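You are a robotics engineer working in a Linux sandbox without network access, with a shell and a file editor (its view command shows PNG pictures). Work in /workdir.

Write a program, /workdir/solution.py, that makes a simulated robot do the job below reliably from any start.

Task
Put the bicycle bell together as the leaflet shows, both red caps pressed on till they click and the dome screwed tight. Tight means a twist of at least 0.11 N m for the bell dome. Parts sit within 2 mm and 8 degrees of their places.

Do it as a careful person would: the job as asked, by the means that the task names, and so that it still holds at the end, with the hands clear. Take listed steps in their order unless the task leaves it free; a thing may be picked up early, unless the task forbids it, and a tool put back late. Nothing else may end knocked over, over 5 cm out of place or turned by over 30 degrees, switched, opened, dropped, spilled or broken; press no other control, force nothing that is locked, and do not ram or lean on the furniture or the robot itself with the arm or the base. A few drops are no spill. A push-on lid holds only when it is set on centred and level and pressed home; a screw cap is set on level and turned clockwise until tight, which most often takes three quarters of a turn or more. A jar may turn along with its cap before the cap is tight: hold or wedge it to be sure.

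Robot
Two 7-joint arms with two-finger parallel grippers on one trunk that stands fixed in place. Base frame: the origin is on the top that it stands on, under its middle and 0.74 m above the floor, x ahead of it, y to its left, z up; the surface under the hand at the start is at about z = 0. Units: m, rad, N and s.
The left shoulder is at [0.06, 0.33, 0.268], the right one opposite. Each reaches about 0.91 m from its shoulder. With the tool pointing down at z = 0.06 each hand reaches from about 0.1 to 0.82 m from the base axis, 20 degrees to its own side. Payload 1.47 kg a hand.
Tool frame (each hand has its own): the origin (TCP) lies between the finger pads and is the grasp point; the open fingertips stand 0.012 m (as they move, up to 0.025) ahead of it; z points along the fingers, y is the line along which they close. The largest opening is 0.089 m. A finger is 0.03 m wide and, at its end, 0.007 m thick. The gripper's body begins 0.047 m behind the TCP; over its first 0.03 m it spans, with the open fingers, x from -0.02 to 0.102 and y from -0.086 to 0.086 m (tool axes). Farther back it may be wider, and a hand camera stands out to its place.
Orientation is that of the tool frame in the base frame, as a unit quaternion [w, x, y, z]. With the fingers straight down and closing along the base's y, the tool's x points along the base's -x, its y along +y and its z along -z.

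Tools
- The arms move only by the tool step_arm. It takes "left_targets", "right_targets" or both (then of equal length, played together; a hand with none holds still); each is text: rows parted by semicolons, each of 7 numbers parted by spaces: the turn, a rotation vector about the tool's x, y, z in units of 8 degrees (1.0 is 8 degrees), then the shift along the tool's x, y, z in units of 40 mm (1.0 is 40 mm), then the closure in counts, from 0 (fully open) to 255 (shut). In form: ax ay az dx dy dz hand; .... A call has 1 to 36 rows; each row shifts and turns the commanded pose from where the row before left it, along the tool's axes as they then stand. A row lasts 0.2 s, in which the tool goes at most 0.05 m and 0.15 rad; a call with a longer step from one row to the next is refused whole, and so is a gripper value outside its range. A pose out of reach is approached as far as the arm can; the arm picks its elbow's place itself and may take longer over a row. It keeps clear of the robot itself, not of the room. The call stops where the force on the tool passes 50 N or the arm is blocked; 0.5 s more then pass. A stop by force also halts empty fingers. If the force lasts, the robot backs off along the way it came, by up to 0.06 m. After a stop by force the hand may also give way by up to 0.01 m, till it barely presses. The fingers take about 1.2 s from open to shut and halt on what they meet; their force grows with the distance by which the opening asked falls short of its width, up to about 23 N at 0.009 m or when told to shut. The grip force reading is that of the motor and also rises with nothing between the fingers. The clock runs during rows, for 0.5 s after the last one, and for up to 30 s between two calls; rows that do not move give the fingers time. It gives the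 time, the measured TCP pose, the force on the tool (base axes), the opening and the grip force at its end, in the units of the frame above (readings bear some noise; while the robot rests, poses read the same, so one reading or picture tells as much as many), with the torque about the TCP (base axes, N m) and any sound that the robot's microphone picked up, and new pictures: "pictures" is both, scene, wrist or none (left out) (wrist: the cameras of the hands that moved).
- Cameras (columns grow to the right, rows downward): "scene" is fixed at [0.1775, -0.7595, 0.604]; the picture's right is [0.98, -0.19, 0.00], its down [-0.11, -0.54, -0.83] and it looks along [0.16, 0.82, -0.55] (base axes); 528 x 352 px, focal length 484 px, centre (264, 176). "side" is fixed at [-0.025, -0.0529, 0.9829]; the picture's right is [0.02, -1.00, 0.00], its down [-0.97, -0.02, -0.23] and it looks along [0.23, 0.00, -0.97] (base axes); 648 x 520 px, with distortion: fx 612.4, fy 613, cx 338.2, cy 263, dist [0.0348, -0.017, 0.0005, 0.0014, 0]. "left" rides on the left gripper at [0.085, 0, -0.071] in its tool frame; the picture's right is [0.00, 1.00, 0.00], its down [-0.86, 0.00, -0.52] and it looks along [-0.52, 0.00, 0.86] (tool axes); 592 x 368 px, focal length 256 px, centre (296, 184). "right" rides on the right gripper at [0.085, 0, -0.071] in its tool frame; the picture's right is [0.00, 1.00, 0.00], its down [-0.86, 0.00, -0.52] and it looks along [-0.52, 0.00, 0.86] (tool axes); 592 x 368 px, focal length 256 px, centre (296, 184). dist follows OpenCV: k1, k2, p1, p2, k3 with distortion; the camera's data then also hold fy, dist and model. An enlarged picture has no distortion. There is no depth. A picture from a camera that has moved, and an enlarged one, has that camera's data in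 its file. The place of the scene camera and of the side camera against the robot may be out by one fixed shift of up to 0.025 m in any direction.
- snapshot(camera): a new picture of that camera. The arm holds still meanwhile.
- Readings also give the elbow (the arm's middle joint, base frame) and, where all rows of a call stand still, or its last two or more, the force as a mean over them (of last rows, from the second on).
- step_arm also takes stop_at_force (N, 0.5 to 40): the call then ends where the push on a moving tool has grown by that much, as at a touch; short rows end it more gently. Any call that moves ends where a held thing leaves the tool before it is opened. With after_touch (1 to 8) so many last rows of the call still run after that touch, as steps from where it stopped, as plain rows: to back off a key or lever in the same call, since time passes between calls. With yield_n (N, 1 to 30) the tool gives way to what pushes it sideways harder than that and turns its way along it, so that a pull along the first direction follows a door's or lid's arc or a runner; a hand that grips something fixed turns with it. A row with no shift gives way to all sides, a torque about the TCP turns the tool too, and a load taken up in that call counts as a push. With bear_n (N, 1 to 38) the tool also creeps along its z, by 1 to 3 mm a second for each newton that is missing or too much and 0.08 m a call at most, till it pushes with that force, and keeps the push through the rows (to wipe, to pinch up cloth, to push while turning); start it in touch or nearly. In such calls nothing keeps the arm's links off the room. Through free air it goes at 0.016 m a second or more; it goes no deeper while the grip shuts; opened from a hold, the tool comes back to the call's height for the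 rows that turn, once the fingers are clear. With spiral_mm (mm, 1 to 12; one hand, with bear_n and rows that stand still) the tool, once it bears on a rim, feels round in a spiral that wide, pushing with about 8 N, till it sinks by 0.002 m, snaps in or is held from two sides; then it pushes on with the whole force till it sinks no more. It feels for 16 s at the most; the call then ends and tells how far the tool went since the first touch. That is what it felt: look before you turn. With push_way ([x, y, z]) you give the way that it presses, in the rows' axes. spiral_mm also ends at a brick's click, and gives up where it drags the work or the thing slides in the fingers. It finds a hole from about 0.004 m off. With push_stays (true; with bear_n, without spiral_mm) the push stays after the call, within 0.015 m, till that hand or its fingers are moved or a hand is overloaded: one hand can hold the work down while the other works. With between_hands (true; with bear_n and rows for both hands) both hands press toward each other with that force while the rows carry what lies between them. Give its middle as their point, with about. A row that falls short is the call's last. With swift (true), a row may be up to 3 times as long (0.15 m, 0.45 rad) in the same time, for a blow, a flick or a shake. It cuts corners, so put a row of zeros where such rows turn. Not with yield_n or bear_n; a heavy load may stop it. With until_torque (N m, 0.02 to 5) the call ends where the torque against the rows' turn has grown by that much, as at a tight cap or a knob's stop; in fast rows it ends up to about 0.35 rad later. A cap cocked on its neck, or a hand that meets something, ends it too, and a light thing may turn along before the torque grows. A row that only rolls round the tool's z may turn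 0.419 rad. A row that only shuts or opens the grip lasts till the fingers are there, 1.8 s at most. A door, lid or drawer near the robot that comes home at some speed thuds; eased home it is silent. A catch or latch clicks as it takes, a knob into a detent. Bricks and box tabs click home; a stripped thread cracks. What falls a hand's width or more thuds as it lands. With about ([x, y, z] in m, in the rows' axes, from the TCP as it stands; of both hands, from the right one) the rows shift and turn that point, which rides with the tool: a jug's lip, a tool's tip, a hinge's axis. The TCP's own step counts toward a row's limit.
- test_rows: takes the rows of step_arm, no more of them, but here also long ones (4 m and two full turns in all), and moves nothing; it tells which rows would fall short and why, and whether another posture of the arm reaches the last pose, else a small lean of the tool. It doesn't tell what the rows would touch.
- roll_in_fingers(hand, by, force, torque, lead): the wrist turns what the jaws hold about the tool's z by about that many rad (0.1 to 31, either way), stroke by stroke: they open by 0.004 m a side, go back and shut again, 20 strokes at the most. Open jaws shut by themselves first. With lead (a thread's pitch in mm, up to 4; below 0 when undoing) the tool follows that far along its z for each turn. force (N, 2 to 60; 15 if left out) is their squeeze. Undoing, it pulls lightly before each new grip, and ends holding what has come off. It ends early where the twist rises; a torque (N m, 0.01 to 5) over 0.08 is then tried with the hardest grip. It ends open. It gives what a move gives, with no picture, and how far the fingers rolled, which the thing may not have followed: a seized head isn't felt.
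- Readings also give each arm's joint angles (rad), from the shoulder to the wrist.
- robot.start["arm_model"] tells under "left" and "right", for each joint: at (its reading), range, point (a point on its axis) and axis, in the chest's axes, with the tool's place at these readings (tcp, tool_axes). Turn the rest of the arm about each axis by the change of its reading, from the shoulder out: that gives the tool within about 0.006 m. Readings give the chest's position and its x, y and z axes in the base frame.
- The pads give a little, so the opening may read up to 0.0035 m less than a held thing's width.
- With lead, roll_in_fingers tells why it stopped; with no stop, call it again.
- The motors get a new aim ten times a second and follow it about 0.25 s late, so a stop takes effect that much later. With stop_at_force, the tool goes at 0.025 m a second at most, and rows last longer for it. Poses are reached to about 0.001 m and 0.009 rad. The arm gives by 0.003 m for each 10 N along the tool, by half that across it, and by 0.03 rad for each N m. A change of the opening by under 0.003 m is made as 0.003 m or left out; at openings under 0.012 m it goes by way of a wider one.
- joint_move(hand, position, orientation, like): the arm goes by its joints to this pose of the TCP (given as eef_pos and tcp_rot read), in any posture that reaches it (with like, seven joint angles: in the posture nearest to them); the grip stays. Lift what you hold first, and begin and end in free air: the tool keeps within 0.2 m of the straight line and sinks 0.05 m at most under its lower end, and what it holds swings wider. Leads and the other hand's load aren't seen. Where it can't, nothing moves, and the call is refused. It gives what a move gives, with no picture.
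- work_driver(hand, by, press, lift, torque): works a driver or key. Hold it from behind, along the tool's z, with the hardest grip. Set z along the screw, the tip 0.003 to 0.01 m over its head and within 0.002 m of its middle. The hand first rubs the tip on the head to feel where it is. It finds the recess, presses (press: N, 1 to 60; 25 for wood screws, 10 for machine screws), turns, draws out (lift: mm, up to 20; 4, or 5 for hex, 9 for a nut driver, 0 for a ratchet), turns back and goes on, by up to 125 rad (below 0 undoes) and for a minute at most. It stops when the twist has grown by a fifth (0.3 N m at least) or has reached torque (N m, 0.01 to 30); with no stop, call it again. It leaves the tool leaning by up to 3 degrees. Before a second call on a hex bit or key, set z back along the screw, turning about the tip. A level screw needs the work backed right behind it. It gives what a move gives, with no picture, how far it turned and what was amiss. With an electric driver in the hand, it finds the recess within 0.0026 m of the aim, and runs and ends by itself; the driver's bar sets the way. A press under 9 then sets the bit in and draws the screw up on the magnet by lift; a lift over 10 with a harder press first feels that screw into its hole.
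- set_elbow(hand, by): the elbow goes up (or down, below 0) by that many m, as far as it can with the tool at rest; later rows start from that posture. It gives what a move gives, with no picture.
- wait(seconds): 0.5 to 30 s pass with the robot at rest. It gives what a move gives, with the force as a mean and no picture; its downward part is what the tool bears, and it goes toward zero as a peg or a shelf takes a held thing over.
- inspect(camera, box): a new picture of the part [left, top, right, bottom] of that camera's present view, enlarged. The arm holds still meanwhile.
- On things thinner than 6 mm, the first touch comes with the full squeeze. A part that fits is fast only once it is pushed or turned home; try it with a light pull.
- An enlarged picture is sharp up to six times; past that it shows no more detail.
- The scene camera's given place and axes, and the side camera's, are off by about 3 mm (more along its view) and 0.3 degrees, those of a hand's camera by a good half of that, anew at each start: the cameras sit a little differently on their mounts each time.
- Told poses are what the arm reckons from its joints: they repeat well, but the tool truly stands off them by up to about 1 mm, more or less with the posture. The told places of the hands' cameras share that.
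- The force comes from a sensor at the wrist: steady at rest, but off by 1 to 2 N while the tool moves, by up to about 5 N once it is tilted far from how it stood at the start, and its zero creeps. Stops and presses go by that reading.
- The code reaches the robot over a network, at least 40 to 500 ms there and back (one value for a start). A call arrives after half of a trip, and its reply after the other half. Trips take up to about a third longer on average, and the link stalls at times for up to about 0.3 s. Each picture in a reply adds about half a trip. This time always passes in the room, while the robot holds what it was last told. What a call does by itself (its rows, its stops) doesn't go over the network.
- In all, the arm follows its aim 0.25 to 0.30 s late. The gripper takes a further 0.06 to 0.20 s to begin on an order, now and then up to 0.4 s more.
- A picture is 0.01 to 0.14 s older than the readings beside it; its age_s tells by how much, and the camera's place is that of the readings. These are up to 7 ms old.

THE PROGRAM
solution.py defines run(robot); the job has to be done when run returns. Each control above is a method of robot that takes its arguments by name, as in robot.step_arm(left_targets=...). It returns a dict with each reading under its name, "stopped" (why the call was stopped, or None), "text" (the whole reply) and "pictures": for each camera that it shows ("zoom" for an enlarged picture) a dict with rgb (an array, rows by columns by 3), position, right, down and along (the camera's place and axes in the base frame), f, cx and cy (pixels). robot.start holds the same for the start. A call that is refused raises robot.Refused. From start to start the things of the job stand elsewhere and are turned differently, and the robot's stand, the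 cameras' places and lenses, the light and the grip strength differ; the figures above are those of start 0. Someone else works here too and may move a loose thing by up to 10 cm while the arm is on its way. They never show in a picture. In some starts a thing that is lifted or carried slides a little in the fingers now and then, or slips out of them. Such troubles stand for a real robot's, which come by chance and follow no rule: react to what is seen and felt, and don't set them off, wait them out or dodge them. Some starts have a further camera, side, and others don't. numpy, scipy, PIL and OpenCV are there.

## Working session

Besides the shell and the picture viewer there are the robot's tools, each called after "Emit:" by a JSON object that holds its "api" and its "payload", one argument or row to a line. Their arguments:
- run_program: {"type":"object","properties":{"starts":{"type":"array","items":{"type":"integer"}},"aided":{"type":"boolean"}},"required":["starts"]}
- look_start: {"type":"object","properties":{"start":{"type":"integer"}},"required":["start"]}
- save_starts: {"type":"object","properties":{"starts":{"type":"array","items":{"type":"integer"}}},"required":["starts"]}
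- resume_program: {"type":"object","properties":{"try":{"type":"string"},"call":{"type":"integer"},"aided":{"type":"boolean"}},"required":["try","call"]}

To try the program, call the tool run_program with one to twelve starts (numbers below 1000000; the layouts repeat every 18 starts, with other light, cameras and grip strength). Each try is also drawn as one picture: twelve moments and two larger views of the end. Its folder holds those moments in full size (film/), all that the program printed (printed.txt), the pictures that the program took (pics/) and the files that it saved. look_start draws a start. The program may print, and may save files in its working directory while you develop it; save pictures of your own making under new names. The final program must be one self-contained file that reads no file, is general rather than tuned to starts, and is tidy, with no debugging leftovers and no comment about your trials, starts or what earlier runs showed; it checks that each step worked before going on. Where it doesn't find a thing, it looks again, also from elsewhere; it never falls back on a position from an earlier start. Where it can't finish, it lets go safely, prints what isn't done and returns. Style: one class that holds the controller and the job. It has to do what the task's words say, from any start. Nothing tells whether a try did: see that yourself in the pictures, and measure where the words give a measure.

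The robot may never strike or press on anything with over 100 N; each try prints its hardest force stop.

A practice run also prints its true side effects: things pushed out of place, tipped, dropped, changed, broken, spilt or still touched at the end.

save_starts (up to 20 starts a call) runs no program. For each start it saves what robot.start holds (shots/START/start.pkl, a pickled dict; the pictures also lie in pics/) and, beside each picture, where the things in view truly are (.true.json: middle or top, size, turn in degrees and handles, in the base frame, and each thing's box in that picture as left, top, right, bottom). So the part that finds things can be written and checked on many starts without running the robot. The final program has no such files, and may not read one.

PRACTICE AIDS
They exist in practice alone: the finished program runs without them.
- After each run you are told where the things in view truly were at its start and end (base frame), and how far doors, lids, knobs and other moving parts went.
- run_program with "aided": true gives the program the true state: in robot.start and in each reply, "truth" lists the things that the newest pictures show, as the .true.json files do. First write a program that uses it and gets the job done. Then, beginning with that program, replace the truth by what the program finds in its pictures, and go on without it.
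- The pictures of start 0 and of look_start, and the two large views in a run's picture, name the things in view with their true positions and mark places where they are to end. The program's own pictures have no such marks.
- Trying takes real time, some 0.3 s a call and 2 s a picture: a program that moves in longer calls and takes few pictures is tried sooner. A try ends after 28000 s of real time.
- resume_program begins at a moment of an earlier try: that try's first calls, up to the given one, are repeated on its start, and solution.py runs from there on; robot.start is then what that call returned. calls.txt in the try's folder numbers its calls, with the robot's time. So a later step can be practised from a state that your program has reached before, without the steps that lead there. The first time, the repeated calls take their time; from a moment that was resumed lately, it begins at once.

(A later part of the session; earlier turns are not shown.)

```bash
cd /workdir; cat src/e_job.py
```

```text
    # ------------------------------------------------------------------------------ picking

    @staticmethod
    def grips(name, seat):
        """Ways to hold a part that leave the fingers room at its seat, each with a cost."""
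        kind = KINDS[name]
        inward = -1 if seat[1, 3] > 0 else 1
        for side in (1, -1):
            lean = -side * inward
            styles = [(7 * lean * (name not in ("rotor", "lever", "dome")), 0)]
            if name != "lever":
                styles += [(11 * sense, pitch * sense) for pitch in (15, 30) for sense in (lean, -lean)[:1 + (name == "dome")]]
            facing = 90 * side + {"gear": 18, "dome": -75}.get(name, 0)
            for offset, pitch in styles:
                tips = hand_pose((-18.3 * (name == "lever"), 0, kind.tips + abs(pitch) / 20), facing, pitch)
                yield abs(pitch) / 8, tips @ shift(offset, 0, -tip_reach(kind.width))

    def work_effort(self, hand, goal, wrist):
        """The effort of working at a pose and above it."""
        return self.effort(hand, goal, wrist) + 0.3 * min(10, self.effort(hand, shift(z=90) @ goal, wrist))

    def postures(self, hand, goal):
        return [(self.work_effort(hand, goal, wrist), wrist) for wrist in WRISTS]

    def plans(self, name, where, seat):
        """The ways to take a part from `where` to its seat, easiest first."""
        kind, plans = KINDS[name], []
        for awkward, grip in self.grips(name, seat):
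            placing = self.known["stand"][0] @ seat @ grip
            at_seat = {(hand, wrist): self.work_effort(hand, placing, wrist) for hand in HANDS for wrist in WRISTS}
            for turn in range(0, 360, kind.period or 24):
                take = where @ spin(turn) @ grip
                gap = min(self.clearance(shift(*where[:3, 2] * lift) @ take, kind.opening) for lift in (0, 40))
                for (hand, wrist), cost in at_seat.items():
                    if gap >= 1 and cost < 12:
                        cost += self.work_effort(hand, take, wrist) + awkward + max(0, 20 - gap) / 5
                        cost += 0.3 * (hand != self.hand) + self.setbacks[hand, wrist]
                        plans.append(Plan(cost, hand, wrist, turn, grip))
        return sorted((plan for plan in plans if plan.cost < 30), key=lambda plan: plan.cost)

    def measure(self, name, views, guess, radius):
        """A part's pose from two views, and how well they show it."""
        free = 4 if name == "dome" else 0.3
        views = [crisp(view) for view in views] if name == "dome" else views
        return cross_sight(views, KINDS[name].shape, [guess], radius,
                           (5, 5, 2, free, free, 10 if KINDS[name].period else 0.1))

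    def check_hold(self):
        """Looks where the held part now sits in the fingers."""
        name, kind = self.held.name, KINDS[self.held.name]
        if self.width() < kind.width / 2:
            self.held = None
            raise Hitch(f"the {name} is not in the fingers")
        view = self.look(carry(self.tool() @ self.held.where, (0, 0, 15 * (name == "dome"))), 2 * kind.patch[1] + 12)
        view = crisp(view) if name == "dome" else view
        guess = view["tool"] @ self.held.where
        turns = (0, -6, 6) if name == "gear" else (0,)
        spare = 4 if kind.period else 0.1
        where, share = max((fit([view], kind.shape, guess @ spin(turn), (0.4, 0.4, 0.4, 2, 2, spare)) for turn in turns),
                           key=lambda result: result[1])
        if share < 0.6 or np.linalg.norm((where - guess)[:3, 3]) > 1:
            tilts = [guess @ spin(turn) @ pose(turn=guess[:3, :3].T @ view["tool"][:3, 1] * tilt)
                     for turn in turns for tilt in (0, -8, 8, -16, 16)]
            where, share = max((where, share), sight(view, kind.shape, tilts, 8, (3, 3, 3, 5, 5, spare)),
                               key=lambda result: result[1])
        else:
            where = slide(view, where, guess, where[:3, 3] - view["camera"][:3, 3])
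        if share < 0.4:
            raise Hitch(f"the {name} does not show in the fingers")
        self.held = self.held._replace(where=inverse(view["tool"]) @ where)

    def approach(self, name, where, seat):
        """Brings an open hand over the part by the easiest plan that the arm can follow."""
        kind, plans = KINDS[name], self.plans(name, where, seat)
        centre = carry(where, (0, 0, 15 * (name == "dome")))
        for _ in range(min(len(plans), 16)):
            plan = min(plans, key=lambda other: other.cost)
            self.use(plan.hand)
            sights = self.hover(where @ spin(plan.turn) @ plan.grip, plan.wrist, where[:3, 2], 36,
                                centre, 2 * kind.patch[1] + 14, kind.opening)
            if sights:
                return plan, *sights
            plans = [other._replace(cost=other.cost + 0.7 * (other[1:3] == plan[1:3]))
                     for other in plans if other is not plan]
        raise Hitch(f"no hand can get at the {name}")

    def pick(self, name, seat):
        """Takes a part of this kind in a grip with which it can go onto the seat."""
        if not self.known[name]:
            raise Hitch(f"the {name} is not to be seen")
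        guess = self.known[name].pop(0)
        plan, views, way_back = self.approach(name, guess, seat)
        where, share = self.measure(name, views, guess, 8)
        if share < 0.55:
            raise Hitch(f"the {name} is no longer where it was")
        if tilt_of(where) < 5:
            where = shift(*where[:3, 3]) @ spin(yaw_of(where))
        where = where @ spin(plan.turn)
        take = where @ plan.grip
        above = shift(*where[:3, 2] * (32 if name == "dome" else 20)) @ take
        if not (self.move(above, pace=10) and self.move(take, pace=3, stop_at_force=6)):
            if np.linalg.norm((self.tool() - take)[:3, 3]) > 2.5:
                raise Hitch(f"the fingers cannot get round the {name}")
            self.move(shift(z=0.7) @ self.aim[self.hand])
        self.move(width=0)
        self.held = Held(name, inverse(self.tool()) @ where, where)
        self.move(shift(*where[:3, 2] * 20) @ take, pace=3)
        self.check_hold()
        self.move(*way_back[1:], pace=20)

    # ------------------------------------------------------------------------------ placing

    def hover_any(self, goal, lift, width=None):
        """Hovers over a pose at the bell and returns both views. Only an empty hand may roll its wrist over."""
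        stand = self.known["stand"][0]
        options = sorted((cost + (wrist != self.wrist()), wrist) for cost, wrist in self.postures(self.hand, goal))
        for wrist in [self.wrist()] if self.held else [wrist for cost, wrist in options if cost < np.inf]:
            sights = self.hover(goal, wrist, stand[:3, 2], lift, carry(stand, (0, 0, 8)), 80, width)
            if sights:
                return sights[0]
        self.setbacks[self.hand, self.wrist()] += 3
        raise Hitch("the hand cannot get to the bell")

    def locate_stand(self, views):
        """Measures the stand anew, as the working hand sees it in its present posture."""
        views = [{**view, "screens": view["screens"] + self.assembly()[1:]} for view in views]
        before = self.known["stand"][0]
        stand, share = cross_sight(views, STAND, [before], 5, (3, 3, 3, 0.1, 0.1, 1))
        if share > 0.5:
            stand = slide(views[1], stand, (stand + before) / 2, (0, 0, 1))
            self.known["stand"] = [shift(*stand[:3, 3]) @ spin(yaw_of(stand))]
        return self.known["stand"][0]

    def fitted_turn(self, name, view):
        """How far the lever or the rotor stands turned from its seat."""
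        shape, seat = KINDS[name].shape, self.known["stand"][0] @ dict(STEPS)[name]
        view = {**view, "screens": view["screens"] + [pair for pair in self.assembly() if pair[0] is not shape]}
        where, share = sight(view, shape, [seat @ spin(turn) for turn in range(-42, 43, 6)], 1, (0.5, 0.5, 0.5, 2, 2, 5))
        if share < 0.5:
            raise Hitch(f"the {name} does not show on the bell")
        return yaw_of(inverse(seat) @ where)

    def hold_for(self, place):
        """The hand's pose that brings the held part to this place."""
        goal = place @ inverse(self.held.where)
        if self.held.name in ("lever", "rotor"):
            return goal
        return place @ spin(wrap(yaw_of(self.aim[self.hand]) - yaw_of(goal))) @ inverse(self.held.where)

    def insert(self, place):
        """Lowers the held part onto its pin; where it lands on top of that, it tries again close by."""
        entry = KINDS[self.held.name].entry
        nearby = sorted(product(np.arange(-2, 3) * 0.9, repeat=2), key=lambda xy: np.hypot(xy[0], 1.6 * xy[1]))
        for offset in nearby[:17]:
            goal = shift(*(spin(yaw_of(self.tool()))[:3, :2] @ offset)) @ self.hold_for(place)
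            if self.move(shift(z=entry + 3) @ goal, pace=8, stop_at_force=8):
                self.move(shift(z=-0.5) @ goal, pace=1, rest=2, stop_at_force=7)
            self.check_hold()
            if (self.tool() @ self.held.where)[2, 3] - place[2, 3] < min(3.5, 0.7 * entry):
                return
            self.move(shift(z=3) @ self.aim[self.hand])
        raise Hitch(f"the {self.held.name} does not go on")

    def upright_grip(self, name, seat):
        """The upright grip on a fitted part that suits the working hand best."""
        grips = [grip for cost, grip in self.grips(name, seat) if cost == 0]
        return min(grips, key=lambda grip: min(self.postures(self.hand, self.known["stand"][0] @ seat @ grip)))

    def clicked(self):
        return "snap" in self.sounds or "click" in self.sounds

    def press_cap(self, seat):
        """Presses on top of a cap with shut fingers, keeping them from wandering, until it clicks."""
        push = seat @ shift(z=-KINDS["cap"].tips) @ self.upright_grip("cap", seat)
        for limit in (38, 42, 45):
            if self.clicked():
                return
            views = self.hover_any(self.known["stand"][0] @ push, 25, 0)
            start = self.locate_stand(views) @ spin(self.fitted_turn("rotor", views[0])) @ push
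            radial = np.cross(start[:3, 1], (0, 0, 1))
            self.move(shift(z=3) @ start, pace=8, stop_at_force=8)
            self.move(start, pace=1, rest=2)
            while not self.clicked() and self.force()[2] < limit and start[2, 3] - self.aim[self.hand][2, 3] < 22:
                drift = (inverse(start) @ self.tool())[1, 3]
                ease = 0.15 * (self.force() @ radial) * radial - 0.7 * drift * start[:3, 1]
                if not self.move(shift(*ease[:2], -1.5) @ self.aim[self.hand], pace=0.75, rest=2):
                    break
            self.move(start, shift(z=6) @ start, pace=1.5)
        if not self.clicked():
            raise Hitch("the cap does not click")

    def screw_dome(self, place):
        """Turns the dome down its thread in quarter turns, with the fingers clear of the lever, until tight."""
        kind = KINDS["dome"]
        first = yaw_of(place) + 43 + 180 * (abs(wrap(yaw_of(self.tool()) - yaw_of(place))) > 90)
        centre = (self.tool() @ self.held.where)[:3, 3]
        grip, sweep, idle, snug = shift(*-centre) @ self.aim[self.hand], 45, self.twist(), False

        def hand_at(turn):
            return shift(*centre) @ spin(-turn) @ grip

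        for stroke in range(1, 28):
            if not snug:
                snug = not self.move(*map(hand_at, np.arange(7.5, sweep + 1, 7.5)), until_torque=0.07)
            turn = wrap(yaw_of(grip) - yaw_of(self.aim[self.hand]))
            while turn < sweep - 1:
                turn += 1.5
                self.move(hand_at(turn), rest=2)
                if self.twist() - idle >= TIGHT:
                    return
            snug = self.twist() - idle > 0.05
            centre = np.r_[centre[:2] + 0.1 * self.force()[:2], place[2, 3] - min(THREAD, 0.2 * stroke)]
            grip, sweep = hand_pose((0, 0, kind.tips + tip_reach(kind.width)), first), 90
            self.held = None
            self.move(width=kind.opening - 2)
            self.move(hand_at(0))
            idle = self.twist()
            self.move(width=0)
        raise Hitch("the dome does not get tight")

    def seated(self, name, seat):
        """Whether a part is seen at its seat, from where the hand is or else from a little farther off."""
        kind, place = KINDS[name], self.known["stand"][0] @ seat @ shift(z=-THREAD * (name == "dome"))
        for _ in range(3):
            view = self.look(carry(place, (0, 0, 15 * (name == "dome"))), 2 * kind.patch[1] + 20)
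            view = crisp(view) if name == "dome" else {**view, "screens": view["screens"] + self.assembly()[1:]}
            guesses = [place @ spin(turn) for turn in ((0, -6, 6, -12, 12) if kind.period else (0,))]
            where, share = sight(view, kind.shape, guesses, 4, (1, 1, 1, 3, 3, 10 if kind.period else 0.1))
            P("SEATED", name, vec(inverse(place) @ where), round(share, 2))
            if share > 0.55 and np.linalg.norm((where - place)[:3, 3]) < 3:
                return True
            self.move(shift(z=20) @ self.aim[self.hand] @ shift(x=-20), rest=1)
        return False

    def let_go(self, name):
        """Opens the fingers round a part and draws them up clear of it."""
        self.held = None
        self.move(shift(z=1.0 * (name != "dome")) @ self.aim[self.hand])
        self.move(width=KINDS[name].opening)
        self.move(shift(z=KINDS[name].entry + 22) @ self.aim[self.hand], pace=8, rest=1)

    def place(self, name, seat):
        """Brings the held part onto its seat, fastens it if it is to be fastened, and lets go."""
        views = self.hover_any(self.known["stand"][0] @ seat @ inverse(self.held.where), KINDS[name].entry + 22)
        self.check_hold()
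        for view in views:
            view["screens"].append((KINDS[name].shape, view["tool"] @ self.held.where))
        stand = self.locate_stand(views)
        turn = self.fitted_turn("rotor", views[0]) if name in ("ring", "cap") else 0
        self.sounds = ""
        self.insert(stand @ spin(turn) @ seat)
        if name == "dome":
            self.screw_dome(stand @ seat)
        self.let_go(name)
        if not self.seated(name, seat):
            raise Hitch(f"the {name} does not sit on its seat")

    def straighten(self, name, handle, seat):
        """Turns the lever or the rotor back to its seat by a handle, if later steps have nudged it round."""
        pivot, grip = dict(STEPS)[name], self.upright_grip(handle, seat)
        for _ in range(4):
            views = self.hover_any(self.known["stand"][0] @ seat @ grip, 30, KINDS[handle].opening)
            stand, turn = self.locate_stand(views), self.fitted_turn(name, views[0])
            P("TURN", name, turn)
            if abs(turn) < 3.5:
                return
            way = [stand @ pivot @ spin(angle) @ inverse(pivot) @ seat @ grip for angle in np.linspace(turn, 0, 4)]
            self.move(shift(z=15) @ way[0], pace=10)
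            if self.move(way[0], pace=2, stop_at_force=6):
                self.move(width=0)
                self.move(*way[1:], pace=1, rest=2)
            self.let_go(handle)
        raise Hitch(f"the {name} does not stay straight")

    # ------------------------------------------------------------------------------ the whole job

    def put_back(self):
        """Sets the held part down where it was taken from."""
        name, where, origin = self.held
        goal = origin @ inverse(where)
        if not self.hover(goal, self.wrist(), origin[:3, 2], 36, origin[:3, 3], 80):
            raise Hitch(f"the {name} cannot be set down")
        self.move(goal, pace=1.5, stop_at_force=5)
        self.let_go(name)

    def fit_part(self, name, seat):
        """One step of the leaflet; after a hitch it looks over the table again and starts the step anew."""
        self.setbacks.clear()
        for attempt in range(6):
            try:
                if attempt:
                    self.survey()
                self.pick(name, seat)
                self.place(name, seat)
                self.fitted.append((name, seat))
                return
            except Hitch as hitch:
                print(f"Hitch: {hitch}.")
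                P("HITCH", hitch)
                if self.held and self.width() > KINDS[name].width / 2:
                    self.rise(self.aim[self.hand][2, 3] + 35)
                    self.put_back()
                self.held = None
        raise Hitch(f"the {name} could not be fitted")

    def run(self):
        try:
            for self.hand in ("right", "left"):
                self.rise(400)
                self.park()
                self.table += table_ends(self.look())
            self.survey()
            if not self.known["stand"]:
                raise Hitch("the bell's stand is not to be seen")
            for name, seat in STEPS:
                if name == "dome":
                    self.straighten("rotor", *self.fitted[-1])
                    self.straighten("lever", *STEPS[0])
                self.fit_part(name, seat)
                if name == "cap":
                    self.press_cap(seat)
            print("The bell is put together.")
        except Hitch as hitch:
            print(f"Stopped: {hitch}. Not done: {', '.join(name for name, _ in STEPS[len(self.fitted):])}.")
        self.park()
```

```bash
cd /workdir; ls runs | tail -20; ls runs/027*/ | head -40; cat dev/dbg.py dev/off.py dev/show2.py dev/summ.py dev/mk2.sh
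```

```text
026_start0
026_start10
026_start12
026_start13
026_start14
026_start3
026_start4
026_start9
027_start200
027_start203
027_start204
027_start205
027_start206
027_start209
027_start213
027_start214
027_start217
027_start226
027_start229
027_start233
runs/027_start200/:
calls.txt
film
film.png
log.pkl
pics
printed.txt
solution.py
trace.txt

runs/027_start203/:
calls.txt
film
film.png
log.pkl
pics
printed.txt
solution.py
trace.txt

runs/027_start204/:
calls.txt
film
film.png
log.pkl
pics
printed.txt
solution.py
trace.txt

runs/027_start205/:
calls.txt
film
film.png
log.pkl
pics
printed.txt
solution.py
trace.txt


# ======================= development only
import re, pickle, os, sys, traceback, time
np.set_printoptions(precision=2, suppress=True, linewidth=200)
LOG = []; DEPTH = [0]; BOT = [None]; _out = open('trace.txt', 'w')
def P(*a): print(*a, file=_out, flush=True)
def vec(T): return np.r_[T[:3, 3], turn_of(T)]
def _name(shape):
    return next((k for k, v in KINDS.items() if v.shape is shape), 'fingers' if shape is None else 'other')
def _wrapfit(f, multi):
    def g(views, shape, *a, **k):
        DEPTH[0] += 1
        try: r = f(views, shape, *a, **k)
        finally: DEPTH[0] -= 1
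        if DEPTH[0] == 0:
            vs = views if multi else [views]
            guess = a[0] if f.__name__ == 'fit' else a[0][0]
            P(f'   {f.__name__} {_name(shape)} v{[v["id"] for v in vs]} at', r[0][:3, 3], 'yaw %.1f tilt %.1f q %.2f' % (yaw_of(r[0]), tilt_of(r[0]), r[1]), 'd', vec(inverse(guess) @ r[0]))
            for v in vs:
                LOG[v['id']]['fits'].append((_name(shape), r[0], r[1], np.float32(trace(v, v.get('shape', shape), r[0])[1]), [(_name(s), T) for s, T in v['screens']]))
        return r
    return g
fit = _wrapfit(fit, True); sight = _wrapfit(sight, False); cross_sight = _wrapfit(cross_sight, True)
class Dbg(BellAssembly):
    def look(self, at=None, size=None):
        v = super().look(at, size); v['id'] = len(LOG)
        LOG.append({**{k: v[k] for k in ('rgb', 'f', 'centre', 'camera', 'tool')}, 'w': self.width(), 'hand': self.hand, 'mount': self.mount[self.hand], 'fits': [], 'name': sys._getframe(1).f_code.co_name})
        return v
    def _say(self, what, goal, ok):
        h = self.hand; s = self.state
        t = s['text']; snd = ' '.join(l for l in t.split('\n') if not any(l.startswith(p) for p in ('time_s', 'left_', 'right_', 'chest', 'head')) and l.strip())
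        P(f"{s['time_s']:.0f} {what} {h[0]}", goal[:3, 3].round(1), '%.0f' % yaw_of(goal), 'err', (inverse(goal) @ self.tool())[:3, 3].round(1), 'F', (self.force() @ goal[:3, :3]).round(1), 'Tz %.2f w %.1f' % (s[h + '_torque'][2], self.width()),
          *([np.degrees(s[h + '_joint angles']).round().astype(int)] if what == 'swing' or not ok else []), '' if ok else 'FAIL', re.sub(r'(left|right) joints allow.*?\]', '', snd).replace('the force on the tool changed by as much as was asked', 'touch').replace("; the commanded pose now lies on the row's line, as far along as the tool got", '')[:500])
    def move(self, *goals, **k):
        g = goals[-1] if goals else self.aim[self.hand]
        ok = super().move(*goals, **k); self._say('spiral' if 'spiral_mm' in k else 'move', g, ok); return ok
    def joint_move(self, *route):
        t = self.state['time_s']; WHY[0] = 'own'; ok = super().joint_move(*route); goal = arm_chain(self.arms[self.hand], route[-1])[0]
        if t != self.state['time_s']: self._say('swing', goal, ok)
        if not ok: P('   refused', self.hand, goal[:3, 3].round(), round(yaw_of(goal)), route[-1].round(), len(route), WHY[0])
        return ok
    def call(self, control, **a):
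        r = super().call(control, **a)
        if 'heard' in r['text'] and control not in ('step_arm', 'joint_move'): P('   HEARD in', control, [l for l in r['text'].splitlines() if 'heard' in l])
        return r
    def in_reach(self, *goals):
        ok = super().in_reach(*goals)
        if not ok: P('   no reach', self.hand, self.wrist(), goals[-1][:3, 3].round(), round(yaw_of(goals[-1])))
        return ok
    def plans(self, name, *a):
        t = time.process_time(); r = super().plans(name, *a)
        P('   plans', len(r), '%.1fs' % (time.process_time() - t), [(round(float(p.cost), 1), p.hand[0], p.wrist, p.turn, round(tilt_of(p.grip)) - 180) for p in r[:3]]); return r
    def pick(self, name, *a):
        P('== pick', name); return super().pick(name, *a)
    def place(self, name, *a):
        P('== place', name, vec(self.held.where)); return super().place(name, *a)
WHY = ['']
class Proxy:
    def __init__(self, r): self._r = r
    def __getattr__(self, k): return getattr(self._r, k)
    def joint_move(self, **k):
        try: return self._r.joint_move(**k)
        except self._r.Refused as e:
            WHY[0] = str(e)[:150]; raise
def run(robot):
    try:
        Dbg(Proxy(robot)).run()
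    except Exception:
        P(traceback.format_exc()); print(traceback.format_exc().splitlines()[-1])
    pickle.dump(LOG, open('log.pkl', 'wb'))
import sys,pickle,glob,importlib,numpy as np,cv2
src=''.join(open(f).read() for f in sorted(glob.glob('/workdir/src/[a-y]_*.py')))
exec(compile(src,'src','exec'))
from sheet import sheet
np.set_printoptions(precision=2,suppress=True,linewidth=170)
def mk(d):
    d=dict(d);d['soft']=cv2.GaussianBlur(np.sqrt(np.float32(d['rgb'])+4),(0,0),1)
    d.setdefault('screens',[(fingers(d['w'],.3),d['tool']@FINGER_AXES)]);return d
def logs(run,start='*'): return [(p.split('/')[-2],pickle.load(open(p,'rb'))) for p in sorted(glob.glob(f'/workdir/runs/{int(run):03d}_start{start}/log.pkl'))]
def tr(n): return pickle.load(open(f'/workdir/runs/{n}/truth.pkl','rb'))
def draw(v,shape,T,im=None,col=(0,255,0)):
    im=v['rgb'].copy() if im is None else im
    for u in trace(v,shape,T)[1]: cv2.circle(im,tuple(int(round((c-.5)*16)) for c in u),12,col,-1,cv2.LINE_AA,4)
    return im
def vec(T): return np.r_[T[:3,3],turn_of(T)]
import sys,pickle,glob,cv2,numpy as np
from sheet import sheet
# show2.py run cols scale start:i,j,k start:... [raw]
a=sys.argv;O=[];N=[];raw='raw' in a
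for spec in a[4:]:
    if spec=='raw': continue
    st,ids=spec.split(':')
    L=pickle.load(open(sorted(glob.glob(f'/workdir/runs/{int(a[1]):03d}_start{st}/log.pkl'))[0],'rb'))
    for i in map(int,ids.split(',')):
        d=L[i];im=d['rgb'].copy();last={}
        for f in d['fits']: last[f[0]]=f
        if not raw:
          for f,col in zip(last.values(),((0,255,0),(255,0,255),(0,255,255),(255,0,0))):
            for u in f[3]: cv2.circle(im,tuple(int(round((c-.5)*16)) for c in u),13,col,-1,cv2.LINE_AA,4)
        O.append(im);N.append(f"{st}:{i} {d['name']} "+' '.join(f'{k} {f[2]:.2f}' for k,f in last.items()))
sheet(O,N,int(a[2]),scale=float(a[3]))
import sys,glob,re
for f in sorted(glob.glob(f'/workdir/runs/{int(sys.argv[1]):03d}_start*/trace.txt')):
    L=open(f).read().split('\n'); out=[]; cur=None; minq=(9,'')
    for i,l in enumerate(L):
        if l.startswith('== place'): cur=[l.split()[2],0]; out.append(cur)
        if l.startswith('== pick') or l.startswith('SEATED'): cur=None
        if cur and l.startswith('   fit ') and not L[i-1].startswith('   fit '): cur[1]+=1
    snaps=[re.search(r'F \[(.*?)\]',l).group(1).split()[2] for l in L if 'heard: snap' in l and 'F [' in l]
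    other=[l[l.index('heard'):][:30] for l in L if 'heard' in l and 'snap' not in l]
    k=[i for i,l in enumerate(L) if l.startswith('SEATED dome')]
    tz=[re.search(r'Tz (\S+)',l).group(1) for l in L[k[0]-9:k[0]-4] if 'Tz' in l] if k else ''
    qs={}
    for l in L:
        m=re.match(r'   (cross_sight|fit) (\w+) .* q (\S+)',l)
        if m and m.group(2)!='fingers' and m.groups()[:2]!=('fit','gear'): qs[m.group(2)]=min(qs.get(m.group(2),9),float(m.group(3)))
    sq=[(l.split()[1],l.split()[-1]) for l in L if l.startswith('SEATED') and float(l.split()[-1])<.68]
    print(f.split('/')[-2][4:],'tries',[n-1 for _,n in out],'snap',snaps,other,'Tz',tz,'\n    minq',{k:v for k,v in qs.items() if v<.66},'seat',sq,'turn',[round(float(l.split()[-1])) for l in L if l.startswith('TURN')],'refused',sum('refused' in l for l in L),'noreach',sum('no reach' in l for l in L),'press',[l[l.index('hardest'):][:60] for l in L if 'hardest' in l][:2],[l[6:] for l in L if l.startswith('HITCH')])
#!/bin/bash
cd /workdir; cat src/[a-y]_*.py "$@" > solution.py
```

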